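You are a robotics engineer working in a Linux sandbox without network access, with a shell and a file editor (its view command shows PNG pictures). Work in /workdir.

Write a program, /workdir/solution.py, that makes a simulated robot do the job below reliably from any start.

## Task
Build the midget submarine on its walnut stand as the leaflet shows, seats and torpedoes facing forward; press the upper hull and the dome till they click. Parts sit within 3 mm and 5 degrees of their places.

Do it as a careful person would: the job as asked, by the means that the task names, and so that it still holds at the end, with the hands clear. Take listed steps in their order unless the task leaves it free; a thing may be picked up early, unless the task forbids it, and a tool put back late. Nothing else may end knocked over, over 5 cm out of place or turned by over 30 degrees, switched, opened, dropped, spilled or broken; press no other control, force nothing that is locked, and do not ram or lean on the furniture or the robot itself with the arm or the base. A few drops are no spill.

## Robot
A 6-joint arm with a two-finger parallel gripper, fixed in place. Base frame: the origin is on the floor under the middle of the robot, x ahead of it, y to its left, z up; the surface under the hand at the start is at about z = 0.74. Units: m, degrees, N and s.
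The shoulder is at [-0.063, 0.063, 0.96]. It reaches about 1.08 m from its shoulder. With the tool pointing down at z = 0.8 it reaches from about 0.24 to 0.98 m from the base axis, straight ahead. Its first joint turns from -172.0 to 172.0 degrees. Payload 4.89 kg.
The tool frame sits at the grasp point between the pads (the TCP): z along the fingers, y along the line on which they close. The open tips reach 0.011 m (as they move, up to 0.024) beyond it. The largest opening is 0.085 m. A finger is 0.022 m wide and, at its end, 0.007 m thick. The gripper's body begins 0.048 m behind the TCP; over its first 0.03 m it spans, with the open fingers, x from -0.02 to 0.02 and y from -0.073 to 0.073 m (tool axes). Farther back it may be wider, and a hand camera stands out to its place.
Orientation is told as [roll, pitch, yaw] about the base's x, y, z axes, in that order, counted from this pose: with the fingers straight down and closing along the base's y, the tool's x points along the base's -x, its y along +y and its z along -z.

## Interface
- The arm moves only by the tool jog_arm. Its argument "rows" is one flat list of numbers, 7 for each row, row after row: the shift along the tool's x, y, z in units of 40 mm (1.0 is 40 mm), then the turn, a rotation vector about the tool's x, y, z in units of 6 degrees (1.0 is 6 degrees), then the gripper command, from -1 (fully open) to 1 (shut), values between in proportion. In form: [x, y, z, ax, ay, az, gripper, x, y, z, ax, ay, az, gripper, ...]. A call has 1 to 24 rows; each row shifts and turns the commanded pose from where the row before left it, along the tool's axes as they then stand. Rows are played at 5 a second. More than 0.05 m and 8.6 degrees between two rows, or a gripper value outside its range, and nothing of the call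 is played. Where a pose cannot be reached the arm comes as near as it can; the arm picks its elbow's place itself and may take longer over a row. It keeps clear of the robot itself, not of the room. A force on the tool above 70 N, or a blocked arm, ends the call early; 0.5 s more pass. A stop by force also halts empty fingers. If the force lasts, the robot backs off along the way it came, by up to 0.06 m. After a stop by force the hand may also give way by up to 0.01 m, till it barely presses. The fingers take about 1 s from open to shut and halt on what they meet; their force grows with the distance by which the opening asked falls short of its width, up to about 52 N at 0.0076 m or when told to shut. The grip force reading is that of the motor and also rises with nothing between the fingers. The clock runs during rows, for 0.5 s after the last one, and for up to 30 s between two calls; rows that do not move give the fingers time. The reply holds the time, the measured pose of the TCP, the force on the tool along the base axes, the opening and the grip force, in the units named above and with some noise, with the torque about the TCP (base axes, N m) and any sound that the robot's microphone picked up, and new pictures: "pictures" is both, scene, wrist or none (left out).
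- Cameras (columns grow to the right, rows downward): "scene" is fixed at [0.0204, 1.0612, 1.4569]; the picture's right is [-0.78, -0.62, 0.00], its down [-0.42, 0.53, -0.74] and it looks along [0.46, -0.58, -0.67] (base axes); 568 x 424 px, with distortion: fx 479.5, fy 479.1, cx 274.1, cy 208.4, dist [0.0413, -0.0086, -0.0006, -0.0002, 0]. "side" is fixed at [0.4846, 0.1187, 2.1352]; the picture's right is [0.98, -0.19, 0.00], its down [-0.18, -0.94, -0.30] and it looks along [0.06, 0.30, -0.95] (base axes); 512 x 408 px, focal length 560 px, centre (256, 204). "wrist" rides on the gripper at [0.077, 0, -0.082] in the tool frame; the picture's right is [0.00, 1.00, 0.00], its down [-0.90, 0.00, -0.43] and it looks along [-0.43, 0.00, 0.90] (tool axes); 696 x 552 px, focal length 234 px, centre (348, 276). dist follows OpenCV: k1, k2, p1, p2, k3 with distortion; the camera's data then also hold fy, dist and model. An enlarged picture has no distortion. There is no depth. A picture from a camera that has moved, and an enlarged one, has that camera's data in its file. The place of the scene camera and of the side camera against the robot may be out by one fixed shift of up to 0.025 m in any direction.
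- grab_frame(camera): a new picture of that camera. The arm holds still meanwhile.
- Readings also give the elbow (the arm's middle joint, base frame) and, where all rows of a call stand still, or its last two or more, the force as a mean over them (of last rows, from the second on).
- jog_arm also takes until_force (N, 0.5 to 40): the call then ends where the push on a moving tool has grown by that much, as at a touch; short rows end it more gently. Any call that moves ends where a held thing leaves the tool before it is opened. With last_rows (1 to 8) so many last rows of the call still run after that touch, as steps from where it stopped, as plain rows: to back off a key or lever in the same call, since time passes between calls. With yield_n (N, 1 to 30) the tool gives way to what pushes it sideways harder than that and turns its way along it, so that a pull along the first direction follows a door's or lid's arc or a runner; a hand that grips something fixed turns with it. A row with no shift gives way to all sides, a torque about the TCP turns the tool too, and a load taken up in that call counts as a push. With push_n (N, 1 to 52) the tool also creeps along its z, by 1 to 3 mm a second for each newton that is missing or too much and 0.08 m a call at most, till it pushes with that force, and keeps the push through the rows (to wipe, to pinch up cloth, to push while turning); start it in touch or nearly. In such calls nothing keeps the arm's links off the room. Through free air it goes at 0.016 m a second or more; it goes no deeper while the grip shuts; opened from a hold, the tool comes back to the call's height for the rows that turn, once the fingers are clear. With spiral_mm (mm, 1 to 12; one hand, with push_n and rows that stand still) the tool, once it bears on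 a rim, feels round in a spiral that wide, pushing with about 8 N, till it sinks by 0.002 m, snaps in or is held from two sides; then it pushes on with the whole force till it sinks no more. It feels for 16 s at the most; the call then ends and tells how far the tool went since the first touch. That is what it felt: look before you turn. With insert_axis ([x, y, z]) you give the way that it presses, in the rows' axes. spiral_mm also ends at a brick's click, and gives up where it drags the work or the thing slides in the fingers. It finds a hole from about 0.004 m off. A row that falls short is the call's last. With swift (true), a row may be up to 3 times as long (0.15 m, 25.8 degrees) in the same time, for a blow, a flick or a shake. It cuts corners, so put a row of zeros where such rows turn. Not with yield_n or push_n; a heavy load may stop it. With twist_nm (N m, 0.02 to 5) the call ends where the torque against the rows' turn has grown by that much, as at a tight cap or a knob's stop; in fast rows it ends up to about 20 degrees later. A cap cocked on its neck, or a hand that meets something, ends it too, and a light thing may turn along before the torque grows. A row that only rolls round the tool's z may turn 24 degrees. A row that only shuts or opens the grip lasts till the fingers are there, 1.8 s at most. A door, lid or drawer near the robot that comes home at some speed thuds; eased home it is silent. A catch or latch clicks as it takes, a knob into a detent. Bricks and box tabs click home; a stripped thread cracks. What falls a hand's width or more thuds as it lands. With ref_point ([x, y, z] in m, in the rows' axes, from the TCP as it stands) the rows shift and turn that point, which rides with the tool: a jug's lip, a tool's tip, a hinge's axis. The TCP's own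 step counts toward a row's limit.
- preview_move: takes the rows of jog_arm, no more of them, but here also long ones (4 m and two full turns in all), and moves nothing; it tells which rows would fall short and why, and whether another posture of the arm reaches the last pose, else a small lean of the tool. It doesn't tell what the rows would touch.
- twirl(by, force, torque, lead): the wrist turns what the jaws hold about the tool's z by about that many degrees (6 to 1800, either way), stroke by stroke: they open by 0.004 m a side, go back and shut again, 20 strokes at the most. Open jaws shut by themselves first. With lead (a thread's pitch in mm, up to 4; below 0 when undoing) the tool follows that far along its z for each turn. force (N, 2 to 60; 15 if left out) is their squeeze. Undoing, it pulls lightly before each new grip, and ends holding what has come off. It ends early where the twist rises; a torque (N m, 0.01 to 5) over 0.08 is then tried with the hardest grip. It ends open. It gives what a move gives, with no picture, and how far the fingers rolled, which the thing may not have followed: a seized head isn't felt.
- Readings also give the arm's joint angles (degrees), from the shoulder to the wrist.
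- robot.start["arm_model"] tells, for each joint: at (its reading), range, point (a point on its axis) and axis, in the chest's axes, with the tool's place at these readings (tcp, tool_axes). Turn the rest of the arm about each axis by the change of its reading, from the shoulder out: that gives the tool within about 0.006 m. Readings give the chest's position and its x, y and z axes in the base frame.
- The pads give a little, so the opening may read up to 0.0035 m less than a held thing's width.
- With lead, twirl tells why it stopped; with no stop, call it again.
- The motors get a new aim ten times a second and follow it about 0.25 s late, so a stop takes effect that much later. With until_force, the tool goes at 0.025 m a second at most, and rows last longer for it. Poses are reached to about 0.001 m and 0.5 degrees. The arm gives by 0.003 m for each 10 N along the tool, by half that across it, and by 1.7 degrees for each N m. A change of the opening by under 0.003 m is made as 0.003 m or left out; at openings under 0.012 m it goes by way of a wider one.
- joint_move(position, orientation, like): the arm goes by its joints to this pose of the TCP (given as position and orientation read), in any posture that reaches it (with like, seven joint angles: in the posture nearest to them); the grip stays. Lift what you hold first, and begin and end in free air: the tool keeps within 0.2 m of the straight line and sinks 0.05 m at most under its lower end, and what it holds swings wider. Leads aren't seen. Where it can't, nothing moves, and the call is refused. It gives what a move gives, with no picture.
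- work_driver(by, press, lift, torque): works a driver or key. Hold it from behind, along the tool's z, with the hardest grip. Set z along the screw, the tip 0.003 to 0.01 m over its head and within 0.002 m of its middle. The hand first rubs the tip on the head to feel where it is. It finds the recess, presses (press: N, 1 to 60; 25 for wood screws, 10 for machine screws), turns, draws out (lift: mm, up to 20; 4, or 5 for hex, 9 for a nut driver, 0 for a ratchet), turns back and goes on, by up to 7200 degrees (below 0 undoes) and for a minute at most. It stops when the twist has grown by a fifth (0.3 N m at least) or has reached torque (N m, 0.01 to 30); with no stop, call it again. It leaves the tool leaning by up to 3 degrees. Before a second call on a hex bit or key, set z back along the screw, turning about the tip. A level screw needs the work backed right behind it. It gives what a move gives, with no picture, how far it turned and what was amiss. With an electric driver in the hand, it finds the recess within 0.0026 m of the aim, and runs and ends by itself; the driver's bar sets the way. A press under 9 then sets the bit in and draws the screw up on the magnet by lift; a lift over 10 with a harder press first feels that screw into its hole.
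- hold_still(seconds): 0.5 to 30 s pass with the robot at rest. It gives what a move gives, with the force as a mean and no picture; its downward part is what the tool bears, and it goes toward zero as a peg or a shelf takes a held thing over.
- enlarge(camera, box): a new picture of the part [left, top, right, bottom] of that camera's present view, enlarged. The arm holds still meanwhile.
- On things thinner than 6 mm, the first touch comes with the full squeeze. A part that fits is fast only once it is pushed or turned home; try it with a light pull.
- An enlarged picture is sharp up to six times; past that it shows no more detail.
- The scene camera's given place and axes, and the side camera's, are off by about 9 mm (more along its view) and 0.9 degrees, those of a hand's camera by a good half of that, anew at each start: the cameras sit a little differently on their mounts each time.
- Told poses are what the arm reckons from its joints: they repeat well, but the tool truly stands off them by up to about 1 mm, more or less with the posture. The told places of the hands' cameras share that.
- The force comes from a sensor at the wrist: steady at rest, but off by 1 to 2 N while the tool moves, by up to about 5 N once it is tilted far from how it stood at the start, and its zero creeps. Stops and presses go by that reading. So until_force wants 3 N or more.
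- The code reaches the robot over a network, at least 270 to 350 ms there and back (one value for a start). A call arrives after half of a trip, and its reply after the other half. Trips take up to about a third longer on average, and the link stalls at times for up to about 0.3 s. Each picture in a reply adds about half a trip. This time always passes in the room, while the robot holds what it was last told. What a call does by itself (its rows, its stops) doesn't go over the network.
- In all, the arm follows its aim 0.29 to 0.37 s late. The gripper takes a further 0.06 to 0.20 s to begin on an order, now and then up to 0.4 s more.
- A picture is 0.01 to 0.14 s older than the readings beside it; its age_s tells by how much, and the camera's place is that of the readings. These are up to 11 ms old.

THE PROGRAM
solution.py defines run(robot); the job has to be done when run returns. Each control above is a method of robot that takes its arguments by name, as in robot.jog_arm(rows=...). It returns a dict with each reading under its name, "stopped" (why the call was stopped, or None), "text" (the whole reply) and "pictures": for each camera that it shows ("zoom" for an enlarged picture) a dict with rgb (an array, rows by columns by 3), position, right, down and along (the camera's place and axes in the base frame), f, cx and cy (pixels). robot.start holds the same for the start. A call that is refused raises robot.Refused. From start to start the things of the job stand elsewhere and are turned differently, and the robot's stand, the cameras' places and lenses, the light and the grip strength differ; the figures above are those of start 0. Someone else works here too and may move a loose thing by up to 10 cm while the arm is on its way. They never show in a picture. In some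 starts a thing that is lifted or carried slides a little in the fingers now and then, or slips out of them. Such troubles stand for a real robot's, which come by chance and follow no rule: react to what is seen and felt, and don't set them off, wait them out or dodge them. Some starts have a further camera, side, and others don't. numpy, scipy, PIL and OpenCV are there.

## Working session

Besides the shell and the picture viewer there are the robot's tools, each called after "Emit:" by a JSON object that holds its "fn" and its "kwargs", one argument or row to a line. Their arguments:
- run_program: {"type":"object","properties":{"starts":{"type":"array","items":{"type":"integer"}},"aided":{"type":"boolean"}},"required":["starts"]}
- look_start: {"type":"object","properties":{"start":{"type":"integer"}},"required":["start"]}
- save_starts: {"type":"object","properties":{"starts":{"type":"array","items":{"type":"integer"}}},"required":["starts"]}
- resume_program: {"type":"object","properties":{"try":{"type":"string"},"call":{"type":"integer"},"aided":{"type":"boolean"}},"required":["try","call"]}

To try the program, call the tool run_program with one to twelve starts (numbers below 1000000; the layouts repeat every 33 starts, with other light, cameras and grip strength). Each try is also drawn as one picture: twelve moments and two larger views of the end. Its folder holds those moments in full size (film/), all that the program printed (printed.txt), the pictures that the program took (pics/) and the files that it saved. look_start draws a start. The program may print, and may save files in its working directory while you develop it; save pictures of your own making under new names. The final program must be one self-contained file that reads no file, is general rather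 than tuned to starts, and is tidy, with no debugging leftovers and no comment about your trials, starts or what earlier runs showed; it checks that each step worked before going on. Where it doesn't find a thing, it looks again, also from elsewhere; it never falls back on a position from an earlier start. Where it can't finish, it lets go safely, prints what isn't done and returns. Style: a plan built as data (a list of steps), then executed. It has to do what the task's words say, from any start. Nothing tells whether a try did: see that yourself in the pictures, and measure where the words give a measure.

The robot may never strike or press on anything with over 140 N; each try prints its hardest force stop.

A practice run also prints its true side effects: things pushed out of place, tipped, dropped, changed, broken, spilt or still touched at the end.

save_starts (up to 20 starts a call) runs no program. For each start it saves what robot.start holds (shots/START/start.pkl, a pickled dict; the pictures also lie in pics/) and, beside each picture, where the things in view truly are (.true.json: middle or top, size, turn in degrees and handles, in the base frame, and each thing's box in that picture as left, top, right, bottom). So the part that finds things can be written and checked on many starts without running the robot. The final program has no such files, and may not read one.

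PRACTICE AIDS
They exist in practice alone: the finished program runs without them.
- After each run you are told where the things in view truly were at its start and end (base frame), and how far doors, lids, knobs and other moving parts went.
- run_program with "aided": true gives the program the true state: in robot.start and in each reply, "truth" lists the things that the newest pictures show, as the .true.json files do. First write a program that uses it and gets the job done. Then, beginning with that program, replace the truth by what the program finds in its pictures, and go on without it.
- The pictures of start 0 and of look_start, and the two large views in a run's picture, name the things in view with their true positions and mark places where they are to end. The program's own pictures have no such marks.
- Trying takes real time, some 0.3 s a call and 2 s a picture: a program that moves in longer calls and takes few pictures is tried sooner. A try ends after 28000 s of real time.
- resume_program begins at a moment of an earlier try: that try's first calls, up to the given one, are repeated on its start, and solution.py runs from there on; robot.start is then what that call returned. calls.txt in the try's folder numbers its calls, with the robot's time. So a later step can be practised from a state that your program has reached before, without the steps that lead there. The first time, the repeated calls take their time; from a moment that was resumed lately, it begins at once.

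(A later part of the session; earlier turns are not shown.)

```bash
cd /workdir && ls && wc -l src/*.py && cat build.sh && cat solution.py
```

```text
build.sh
dev
pics
runs
shots
solution.py
src
start0
   16 src/00_head.py
  261 src/10_geom.py
  187 src/20_kit.py
  155 src/30_arm.py
  198 src/40_camera.py
  104 src/50_fit.py
  269 src/55_search.py
   69 src/58_ground.py
   76 src/60_plan.py
   73 src/65_world.py
  194 src/70_holds.py
   52 src/75_pilot.py
  190 src/80_scout.py
  106 src/85_hands.py
   59 src/90_build.py
 2009 total
#!/bin/bash
# concatenates src into dev/sol.py (for development) 
cd /workdir; cat src/*.py > dev/sol.py
import sys; sys.path.insert(0,'/workdir/dev')
from wrap import *
RUN,CALL='020_start9',60
MAXF={'upper hull':48,'dome':30}
class B(Builder):
    def check(s,step,part,carrier):
        try: Builder.check(s,step,part,carrier)
        finally: g=carrier.pose@shift(step.place); print('  RESULT',step.label,rel(g,step.kind.nearest_twin(part.pose,g)))
        checkpoint(s.arm.robot,s.scout.camera,s.bench,{k:s.bench.things.index(t) for k,t in s.done.items()},step.label)
class F(Fitter):
    def take(s,thing,plan):
        print(thing.kind.name,'final %d cost %.1f w %.1f open %d/%d tilt %d>%d'%(plan.final,plan.cost,plan.width,plan.opening,plan.release,angle((plan.source@plan.hold)[:3,2],-Z),angle((plan.goal@plan.hold)[:3,2],-Z)),'tip',carry(plan.hold,(0,0,tip_depth(plan.width))),'axis',plan.hold[:3,1].round())
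        Fitter.take(s,thing,plan)
    def press(s,step,tool,way):
        arm=s.arm; where=lambda:rel(tool@inverse(arm.hold),arm.load_pose)
        print('  in',where())
        if not Fitter.press(s,step,tool,way): return False
        f0=arm.force; out=[]
        for k in range(22):
            arm.play([shift(way*2)@arm.aim],2); d=(tool[:3,3]-arm.pose[:3,3])@way; f=-(arm.force-f0)@way; out.append('%.1f:%.0f'%(d,f))
            if f>MAXF.get(step.label,20) or d<-3: break
        print('  push',' '.join(out),where()); out=[]; n=0
        for k in range(14):
            arm.play([shift(-way*(max(f/3,1)))@arm.aim],2); d=(tool[:3,3]-arm.pose[:3,3])@way; f=-(arm.force-f0)@way; out.append('%.1f:%.0f'%(d,f)); n+=f<1.5
            if f<-3 or n>2: break
        print('  pull',' '.join(out))
        arm.feel(shift(way*6)@tool,5,1); print('  again',where())
        return True
def run(robot):
    tolog(); done=None
    if RUN: robot,arm,cam,bench,done=restore(robot,RUN,CALL); scout=Scout(cam,Pilot(arm,bench)); scout.n_stock=1
    else: robot=Proxy(robot); arm=Arm(robot); cam=Camera(arm); bench=Bench(find_mat(arm,cam)); scout=Scout(cam,Pilot(arm,bench))
    b=B(scout); b.fitter=F(scout); b.surveyed=bool(RUN); b.done={k:bench.things[i] for k,i in (done or {}).items()}
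    sol.TRIES_PER_STEP=4
    try: b.build()
    except Exception: traceback.print_exc(file=sys.stdout)
```

```bash
cd /workdir && cat src/00_head.py src/10_geom.py src/20_kit.py
```

```text
"""Builds the midget submarine kit on its walnut stand.

Every part is known as a small solid model. The wrist camera, calibrated against the grid of the
cutting mat, finds each part by fitting that model to its pictures. Lengths are in millimetres.
"""

import contextlib
import itertools
from collections import Counter, namedtuple
from functools import cached_property, lru_cache

import cv2
import numpy as np
from scipy.optimize import least_squares
from scipy.spatial import ConvexHull
from scipy.spatial.transform import Rotation


# ---------------------------------------------------------------- frames

X, Y, Z = np.eye(3)
RANDOM = np.random.default_rng(0)


def unit(v):
    v = np.asarray(v, float)
    return v / np.maximum(np.linalg.norm(v, axis=-1, keepdims=True), 1e-12)


def spin(vector):
    """Rotation matrix of a rotation vector in radians."""
    return cv2.Rodrigues(np.asarray(vector, float))[0]


def spin_vector(R):
    return Rotation.from_matrix(R[:3, :3]).as_rotvec()


def frame(R=None, t=(0, 0, 0)):
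    T = np.eye(4)
    if R is not None:
        T[:3, :3] = R
    T[:3, 3] = t
    return T


def shift(*t):
    return frame(None, t if len(t) == 3 else t[0])


def turn(axis, degrees):
    return frame(spin(unit(axis) * np.radians(degrees)))


def inverse(T):
    return frame(T[:3, :3].T, -T[:3, :3].T @ T[:3, 3])


def carry(T, points):
    return np.asarray(points, float) @ T[:3, :3].T + T[:3, 3]


def angle(a, b):
    return np.degrees(np.arccos(np.clip(unit(a) @ unit(b), -1, 1)))


def apart(A, B):
    """Distance and angle between two frames."""
    cosine = (np.sum(A[:3, :3] * B[:3, :3]) - 1) / 2
    return np.linalg.norm(A[:3, 3] - B[:3, 3]), np.degrees(np.arccos(np.clip(cosine, -1, 1)))


def swing(a, b):
    """The shortest rotation that takes direction a to direction b."""
    axis = np.cross(unit(a), unit(b))
    if np.linalg.norm(axis) < 1e-9:
        axis = np.cross(a, X if abs(unit(a)[0]) < 0.9 else Y)
    return turn(axis, angle(a, b))


def about(point, T):
    return shift(point) @ T @ shift(-np.asarray(point, float))


def between(A, B, share):
    R = A[:3, :3] @ spin(spin_vector(A[:3, :3].T @ B[:3, :3]) * share)
    return frame(R, A[:3, 3] + (B[:3, 3] - A[:3, 3]) * share)


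# ---------------------------------------------------------------- shapes

def span(value):
    return (-value, value) if np.isscalar(value) else value


def box(x, y, z, bevel=0.0):
    """Corners of a box; each size is a range or a half width."""
    corners = np.array([(a, b, c) for a in span(x) for b in span(y) for c in span(z)], float)
    if not bevel:
        return corners
    inward = np.sign(corners.mean(0) - corners)
    ball = unit([d for d in itertools.product((0, 1), repeat=3) if any(d)])
    return np.concatenate([corners + inward * bevel * (1 - d) for d in ball])


def lathe(axis, profile, at=(0, 0, 0), sides=24, arc=(0, 360)):
    """Points of a turned body; the profile lists (place along the axis, radius)."""
    u, v = (X, Y) if axis is Z else (Y, Z)
    angles = np.radians(np.linspace(*arc, sides + 1))[:sides if arc[1] - arc[0] == 360 else None]
    ring = np.outer(np.cos(angles), u) + np.outer(np.sin(angles), v)
    return np.concatenate([np.add(at, axis * s + ring * r) for s, r in profile])


def rod(axis, ends, radius, at=(0, 0, 0), sides=24, arc=(0, 360)):
    return lathe(axis, [(s, radius) for s in span(ends)], at, sides, arc)


def prism(axis, outline, ends):
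    """An outline drawn along an axis."""
    return np.array([np.insert(np.array(p, float), int(np.argmax(axis)), s)
                     for p in outline for s in span(ends)])


def mirrored(outline):
    return [(a, side * b) for a, b in outline for side in (1, -1)]


def tapered(x, y, z, lead):
    """A box whose top edges are cut back by the lead: (along x, along y, down)."""
    (x0, x1), (y0, y1), (z0, z1) = span(x), span(y), z
    return np.r_[box(x, y, (z0, z1 - lead[2])),
                 box((x0 + lead[0], x1 - lead[0]), (y0 + lead[1], y1 - lead[1]), (z1, z1))]


class Solid:
    """The convex hull of some points, less the convex holes cut into it."""

    def __init__(self, points, paint, holes=()):
        self.points, self.paint = np.asarray(points, float), PAINT_INDEX[paint]
        self.holes = [Solid(hole, paint) for hole in holes]
        hull = ConvexHull(self.points)
        _, first, face = np.unique(np.round(hull.equations, 4) + 0.0, axis=0,
                                   return_index=True, return_inverse=True)
        self.normals, self.offsets = hull.equations[first, :3], hull.equations[first, 3]
        face = face.ravel()
        self.edges = np.array([(*np.delete(corners, k), face[i], face[j])
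                               for i, corners in enumerate(hull.simplices)
                               for k, j in enumerate(hull.neighbors[i]) if face[i] < face[j]])
        self.triangles = self.points[hull.simplices]
        self.facing = hull.equations[:, :3]
        self.low, self.high = self.points.min(0), self.points.max(0)

    def interval(self, origin, rays):
        """Where rays enter and leave the hull, and through which faces."""
        slope = rays @ self.normals.T
        slope[np.abs(slope) < 1e-9] = 1e-9
        t = -(self.normals @ origin + self.offsets) / slope
        enter, leave = np.where(slope < 0, t, -np.inf), np.where(slope > 0, t, np.inf)
        i, j, rows = enter.argmax(1), leave.argmin(1), np.arange(len(rays))
        return enter[rows, i], leave[rows, j], i, j

    def cast(self, origin, rays):
        near, far, face, _ = self.interval(origin, rays)
        normal = self.normals[face]
        for hole in self.holes:
            start, end, _, face = hole.interval(origin, rays)
            through = (start < near) & (near < end)
            near = np.where(through, end, near)
            normal[through] = -hole.normals[face[through]]
        return np.where((near < far) & (near > 0), near, np.inf), normal

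    def clearance(self, points):
        """How far points lie outside the solid, at least; below zero inside."""
        gap = (points @ self.normals.T + self.offsets).max(1)
        for hole in self.holes:
            gap = np.maximum(gap, -hole.clearance(points))
        return gap


class Shape:
    """A rigid thing made of solids."""

    def __init__(self, solids):
        self.solids = list(solids)
        self.lows = np.array([s.low for s in self.solids])
        self.highs = np.array([s.high for s in self.solids])
        self.low, self.high = self.lows.min(0), self.highs.max(0)
        self.middle = (self.low + self.high) / 2
        points = np.concatenate([s.points for s in self.solids])
        self.corners = points[ConvexHull(points).vertices]
        self.radius = np.linalg.norm(self.corners - self.middle, axis=1).max()

    def cast(self, origin, rays):
        """Depth, paint (-1 for a miss) and normal where unit rays meet the shape."""
        depth, paint = np.full(len(rays), np.inf), np.full(len(rays), -1)
        normal = np.zeros((len(rays), 3))
        centres = (self.lows + self.highs) / 2 - origin
        reach = np.sum((self.highs - self.lows) ** 2, 1) / 4
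        close = (centres @ rays.T) ** 2 >= (np.sum(centres ** 2, 1) - reach)[:, None]
        for solid, chosen in zip(self.solids, close):
            rows = np.flatnonzero(chosen)
            if len(rows):
                t, n = solid.cast(origin, rays[rows])
                nearer = t < depth[rows]
                rows = rows[nearer]
                depth[rows], paint[rows], normal[rows] = t[nearer], solid.paint, n[nearer]
        return depth, paint, normal

    def clearance(self, points, limit=10.0):
        """How far each point lies outside the shape, up to the limit."""
        gap = np.full(len(points), float(limit))
        near = np.flatnonzero(((points > self.low - limit) & (points < self.high + limit)).all(1))
        if len(near):
            points = points[near]
            low, high = points.min(0) - limit, points.max(0) + limit
            for k in np.flatnonzero(((self.highs > low) & (self.lows < high)).all(1)):
                solid = self.solids[k]
                beyond = np.linalg.norm(np.maximum(np.maximum(solid.low - points, points - solid.high), 0), axis=1)
                rows = np.flatnonzero(beyond < limit)
                if len(rows):
                    least = solid.clearance(points[rows])
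                    least = np.where(beyond[rows] > 0, np.maximum(least, beyond[rows]), least)
                    gap[near[rows]] = np.minimum(gap[near[rows]], least)
        return gap

    @cached_property
    def lines(self):
        """Every edge: its two ends, the normals of its faces and whether it belongs to a hole."""
        rows = []
        for solid in self.solids:
            for body in [solid] + solid.holes:
                a, b, left, right = body.edges.T
                rows.append((body.points[a], body.points[b], body.normals[left], body.normals[right],
                             np.full(len(a), body is not solid)))
        return [np.concatenate(column) for column in zip(*rows)]

    def outline(self, eye, spacing):
        """Points on the edges seen from an eye, with the directions along and across each edge."""
        a, b, left, right, hollow = self.lines
        front = np.sum(left * (eye - a), 1) > 0, np.sum(right * (eye - a), 1) > 0
        sharp = np.sum(left * right, 1) < 0.8
        line = np.flatnonzero((front[0] != front[1]) | (sharp & (front[0] | hollow)))
        seen_length = np.linalg.norm(np.cross(b[line] - a[line], unit(a[line] - eye)), axis=1)
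        ends = np.cumsum(seen_length)
        marks = np.arange(spacing / 2, ends[-1], spacing)
        k = np.searchsorted(ends, marks)
        line, share = line[k], 1 - (ends[k] - marks) / seen_length[k]
        points = a[line] + (b[line] - a[line]) * share[:, None]
        along = unit(b[line] - a[line])
        across = unit(np.cross(along, points - eye))
        depth, paint, normal = (v.reshape(2, len(points), *v.shape[1:]) for v in self.cast(
            eye, unit(np.r_[points - 0.12 * across, points + 0.12 * across] - eye)))
        depth = np.minimum(depth, 1e6) - np.linalg.norm(points - eye, axis=1)
        shown = (depth.max(0) > -0.5) & (depth.min(0) > -3) & (depth.min(0) < 3)
        step = np.abs(depth[0] - depth[1]) > 2.5
        crease = np.sum(normal[0] * normal[1], 1) < 0.8
        keep = shown & ((paint[0] != paint[1]) | crease | step) & (paint != PAINT_INDEX["glass"]).all(0)
        return Outline(points[keep], along[keep], across[keep])

    def skin(self, spacing):
        """Points spread over the surface and along its sharp edges."""
        a, b, left, right, _ = self.lines
        points = [np.concatenate([s.points for s in self.solids])]
        for k in np.flatnonzero((np.sum(left * right, 1) < 0.8) & (np.linalg.norm(b - a, axis=1) > spacing)):
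            points.append(np.linspace(a[k], b[k], int(np.linalg.norm(b[k] - a[k]) / spacing) + 2))
        for corners in np.concatenate([s.triangles for s in self.solids]):
            n = int(np.linalg.norm(corners - np.roll(corners, 1, 0), axis=1).max() / spacing) + 1
            i, j = np.triu_indices(n + 1)
            points.append(np.c_[i, j - i, n - j] / n @ corners)
        points = np.concatenate(points)
        points = points[np.abs(self.clearance(points, 1.0)) < 0.05]
        outermost = np.argsort(-np.linalg.norm(points - self.middle, axis=1), kind="stable")
        _, first = np.unique(np.floor(points[outermost] / spacing), axis=0, return_index=True)
        return points[outermost[first]]


Outline = namedtuple("Outline", "points along across")


# ---------------------------------------------------------------- the kit

# Each paint in shade and in full light: brightness, red, blue and the spreads of red and blue,
# on the scales of View.colours.
PAINTS = {
    "mat": ((-0.70, -0.28, -0.11, 0.04, 0.035), (0.25, -0.28, -0.10, 0.035, 0.02)),
    "table": ((0.00, 0.00, -0.02, 0.025, 0.025), (0.90, 0.00, 0.00, 0.015, 0.015)),
    "red": ((-1.07, 0.72, -0.21, 0.10, 0.04), (0.17, 0.73, -0.01, 0.18, 0.04)),
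    "blue": ((-1.07, -0.56, 0.30, 0.10, 0.07), (0.21, -0.34, 0.36, 0.09, 0.05)),
    "green": ((-1.13, -0.42, -0.39, 0.06, 0.04), (0.06, -0.23, -0.26, 0.06, 0.05)),
    "black": ((-1.50, -0.16, -0.04, 0.10, 0.06), (-0.45, -0.02, 0.03, 0.06, 0.04)),
    "orange": ((-0.73, 0.46, -0.60, 0.07, 0.09), (0.35, 0.38, -0.44, 0.03, 0.06)),
    "cream": ((-0.60, 0.03, -0.13, 0.03, 0.04), (0.76, 0.02, -0.08, 0.02, 0.02)),
    "brass": ((-1.20, 0.30, -0.95, 0.20, 0.25), (0.80, 0.10, -0.48, 0.10, 0.16)),
    "steel": ((-0.39, -0.11, -0.08, 0.09, 0.06), (0.77, -0.01, 0.05, 0.06, 0.04)),
    "sky": ((-0.03, -0.19, 0.05, 0.02, 0.02), (0.74, -0.15, 0.08, 0.02, 0.02)),
    "grey": ((-0.30, -0.10, 0.03, 0.03, 0.03), (0.67, -0.05, 0.08, 0.02, 0.02)),
    "slate": ((-0.80, -0.10, 0.06, 0.04, 0.03), (0.12, -0.06, 0.09, 0.02, 0.02)),
    "glass": ((-0.39, -0.21, -0.02, 0.08, 0.05), (0.13, -0.09, 0.04, 0.05, 0.03)),
    "walnut": ((-1.10, 0.28, -0.26, 0.12, 0.07), (0.22, 0.23, -0.08, 0.09, 0.06)),
    "wood": ((-0.50, 0.11, -0.31, 0.04, 0.04), (0.55, 0.14, -0.23, 0.03, 0.03)),
}
PAINT_INDEX = {name: k for k, name in enumerate(PAINTS)}
SIDES = (1, -1)
MAT = (380.0, 180.0, 10.0)  # half length, half width, thickness
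GRID = 20.0
POCKET_FLOOR = -12.0
CRADLE_Y = 47.0
HULL = [(-165, 5.2), (-110, 19.5), (-85.5, 24), (110, 24), (130, 22), (148, 17), (160, 10), (165, 3)]


def pocket_block(half_length, height, paint):
    """The foot by which a fitting stands in the lower hull."""
    return Solid(np.r_[box(half_length, 12.6, (1, height)), box(half_length - 0.8, 11.8, (0, 0))], paint)


def battery():
    yield pocket_block(13.6, 24.4, "red")
    for x, y in itertools.product((-9, -3, 3, 9), (-7, 0, 7)):
        yield Solid(rod(Z, (24.4, 26.8), 1.42, (x, y, 0), 8), "steel")


def motor():
    yield pocket_block(11.6, 13.4, "blue")
    yield Solid(lathe(X, [(-10.55, 9.44), (-9.1, 10.55), (9.1, 10.55), (10.55, 9.44)], (0, 0, 18.55)), "blue")
    for side in SIDES:
        yield Solid(rod(X, 1.1, 10.9, (6 * side, 0, 18.55)), "steel")


def engine():
    yield pocket_block(17.6, 22.3, "green")
    yield Solid(box(16.3, 6.24, (20, 27.7), 1), "green")
    for x in np.arange(-12.5, 13, 5):
        yield Solid(rod(Z, (27.7, 29.8), 1.47, (x, 0, 0), 8), "steel")
        for side in SIDES:
            pipe = np.array([(6.24, 26.9), (10.55, 23.6), (10.55, 22.3), (9.35, 22.3), (6.24, 25.7)])
            yield Solid(prism(X, pipe * (side, 1), (x - 0.65, x + 0.65)), "brass")


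def seat():
    yield pocket_block(10.55, 15.6, "black")
    yield Solid(box((-7.1, 9.8), 10.55, (15.3, 20.05), 1.4), "orange")
    yield Solid(box((-10.85, -5.85), 10.45, (15.3, 28.8), 1.4), "orange")


def bulkhead():
    yield Solid(np.r_[box(2.15, 12.6, (1, 12.35)), box(1.35, 11.8, (0, 0))], "cream")
    yield Solid(rod(X, 2.15, 19.5, (0, 0, 12.35), 10, (0, 180)), "cream")


def mast():
    yield Solid(lathe(Z, [(0, 2.3), (1, 2.85), (13.9, 2.85)], sides=16), "black")
    yield Solid(rod(Z, (13.9, 36), 4.92), "black")
    yield Solid(lathe(Z, [(36, 8), (40, 8), (44, 4)]), "black")


def periscope():
    yield Solid(lathe(Z, [(0, 2.3), (1, 2.85), (13.9, 2.85)], sides=16), "steel")
    yield Solid(lathe(Z, [(13.9, 5.48), (34.5, 5.48), (36, 4.55)]), "steel")
    yield Solid(rod(Z, (36, 62), 2.48, sides=16), "steel")
    yield Solid(lathe(Z, [(62, 3.6), (68.5, 3.6), (70, 2.6)], sides=16), "steel")


def dome():
    yield Solid(rod(Z, (0, 9), 10.9, sides=32), "black", [rod(Z, (-0.1, 7), 7.4)])
    yield Solid(lathe(Z, [(9, 10.87), (14.1, 9.55), (17.9, 6.2), (20.85, 1.9)], sides=32), "sky")


def fin():
    yield Solid(box(14, 6.45, (0, 10.7)), "grey", [box(9.5, 3.5, (-0.1, 7.5))])
    yield Solid(prism(Y, [(-14, 10.7), (14, 10.7), (-2.9, 33.7), (-14, 33.7)], 1.86), "grey")


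def propeller():
    yield Solid(rod(X, 6, 14.9, sides=32), "brass", [rod(X, 6.1, 12.9, sides=32)])
    yield Solid(rod(X, 6, 4.7, sides=16), "brass", [rod(X, 6.1, 2.8, sides=16)])


def tower():
    plan = mirrored([(-40.4, 4.3), (-28, 12), (-8, 15), (24, 15), (37.1, 9.9), (42, 3)])
    holes = [rod(Z, (17.5, 32), 3.4, (28 * side, 0, 0), 16) for side in SIDES]
    yield Solid(prism(Z, plan, (0, 31.85)), "grey", holes + [box(20.5, 5.5, (-0.1, 7.5))])
    yield Solid(lathe(Z, [(31.85, 6.95), (36.6, 6.95), (38, 6)]), "slate")


def casing():
    plan = mirrored([(-30.85, 8.93), (9, 8.93), (30.85, 1.9)])
    yield Solid(prism(Z, plan, (0, 12.6)), "slate", [box(15.5, 4.5, (-0.1, 7.5))])
    yield Solid(rod(Z, (12.6, 12.9), 3.6, (-14.5, 0, 0), 16), "brass")


def nameplate():
    yield Solid(np.r_[box(35, 2.04, (1.35, 23.4)), box(34, 1, (0, 0))], "brass")


def torpedo():
    yield Solid(lathe(X, [(-92.5, 1.5), (-66.8, 7.15), (-52.6, 9.08), (65.8, 9.08)]), "grey")
    yield Solid(lathe(X, [(65.8, 9.08), (80.6, 8.94), (89.2, 8.03), (96.3, 6.03), (101.3, 2.8)]), "red")
    yield Solid(rod(X, (-99.6, -92.5), 9.05), "grey")


def lower_hull():
    yield Solid(lathe(X, HULL, sides=12, arc=(180, 360)), "slate", [box((-83, 108), 13, (POCKET_FLOOR, 0.1))])
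    yield Solid(box((-60, 80), 7.6, (-34, -20)), "slate")
    yield Solid(rod(X, (-180, -164), 2, (0, 0, -2.1), 12), "steel")
    for x in (-100, 125):
        yield Solid(lathe(Z, [(0, 3), (5.5, 3), (7, 2)], (x, 0, 0), 12), "slate")
    for x in (-57.5, -18.5, -10.5, 14.5, 39.5, 47.5, 78.5):
        yield Solid(tapered((x - 1.5, x + 1.5), 13, (POCKET_FLOOR, 0), (0.75, 0, 1.2)), "cream")
    for x in (-40, 60):
        yield Solid(box((x - 3, x + 3), 59.4, (-28, -24.4)), "slate")
        yield Solid(box((x - 3, x + 3), 19.4, (-24.4, -14)), "slate")
        for y in np.outer(SIDES, (CRADLE_Y - 10.95, CRADLE_Y + 10.95)).ravel():
            yield Solid(tapered((x - 3, x + 3), (y - 1.5, y + 1.5), (-24.4, -13.75), (0.8, 0.8, 1.5)), "slate")


def upper_hull():
    def shell(profile, paint):
        return Solid(lathe(X, profile, sides=12, arc=(0, 180)), paint)

    yield shell(HULL[:3] + [(-82.8, 24)], "grey")
    yield shell([(108.3, 24)] + HULL[3:], "grey")
    yield shell([(-82.8, 23.7), (108.3, 23.7)], "glass")
    for x in (-14.3, 43.6):
        yield shell([(x - 1.6, 24.6), (x + 1.6, 24.6)], "grey")
    yield Solid(prism(X, [(-12, 20.9), (12, 20.9), (-6.2, 23.3), (6.2, 23.3), (0, 24.1)], (-82.8, 108.3)), "grey")
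    yield Solid(box((-70, 122), 9, (20, 26.8)), "grey")
    yield Solid(box((-151.8, -118.4), 5.6, (3, 18)), "grey")
    for x, y, z in (((-8, 32), 5, (26.8, 33.8)), ((75, 105), 4, (26.8, 33.8)), ((-144, -126), 2.9, (18, 25))):
        yield Solid(tapered(x, y, z, (1, 1, 1.3)), "slate")


def stand():
    yield Solid(box(124.9, (-20.75, 84.7), (0, 18.1), 2.8), "walnut")
    yield Solid(box(39.9, (-19, -7.2), (18.1, 25.7)), "walnut", [box(35.6, (-15.55, -10.65), (19.6, 25.9))])
    for pillar in ((-65.9, -40.2), (60.2, 86)):
        yield Solid(box(pillar, (28.1, 51.9), (18.1, 45.8)), "brass", [box((-60.4, 80.4), (31.65, 48.35), (37.2, 46))])


def tip_depth(opening):
    """How far the finger tips reach beyond the TCP."""
    return np.sqrt(57.5 ** 2 - (opening / 2 - 5.7) ** 2) - 33


CAMERA_MOUNT = frame(np.array([(0, 1, 0), (-0.903, 0, -0.4297), (-0.4297, 0, 0.903)]).T, (76.9, 0, -82.2))


@lru_cache(maxsize=None)
def gripper(opening):
    """The hand in the tool's frame; its first two solids are the pads."""
    def pivot(y, z, radius=5.0):
        return [(y + radius * np.cos(a), z + radius * np.sin(a)) for a in np.arange(8) * np.pi / 4]

    y, tip = opening / 2, tip_depth(opening)
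    crank = 0.508 - np.arcsin((y - 5.7) / 57.5)
    knuckle = pivot(30.6 + 32.1 * np.cos(crank), -83.5 + 32.1 * np.sin(crank))
    inner, outer = pivot(y + 7.5, tip - 44.5), pivot(y + 25.5, tip - 51)
    links = [([(y, tip), (y + 7.5, tip), (y, tip - 37.5), (y + 7.5, tip - 37.5)], 11),
             ([(y + 7.5, tip - 8), (y + 12.5, tip - 9), (y + 13.5, tip - 19)] + inner + outer, 7.5),
             (outer + knuckle, 13.5), (inner + pivot(13.2, -77.5, 6), 17.5)]
    bodies = [prism(X, np.array(outline) * (side, 1), half) for outline, half in links for side in SIDES]
    bodies += [rod(Z, (-290, -105), 40, sides=12), np.r_[rod(Z, (-105, -105), 38, sides=12), box(19, 30, (-64, -64))],
               box((-60, -33), 17, (-123, -78)), carry(CAMERA_MOUNT, box(17, 17, (-30, -8))),
               prism(Y, [(30, -122), (30, -138), (85, -92), (85, -108)], 8)]
    return Shape(Solid(points, "black") for points in bodies)
```

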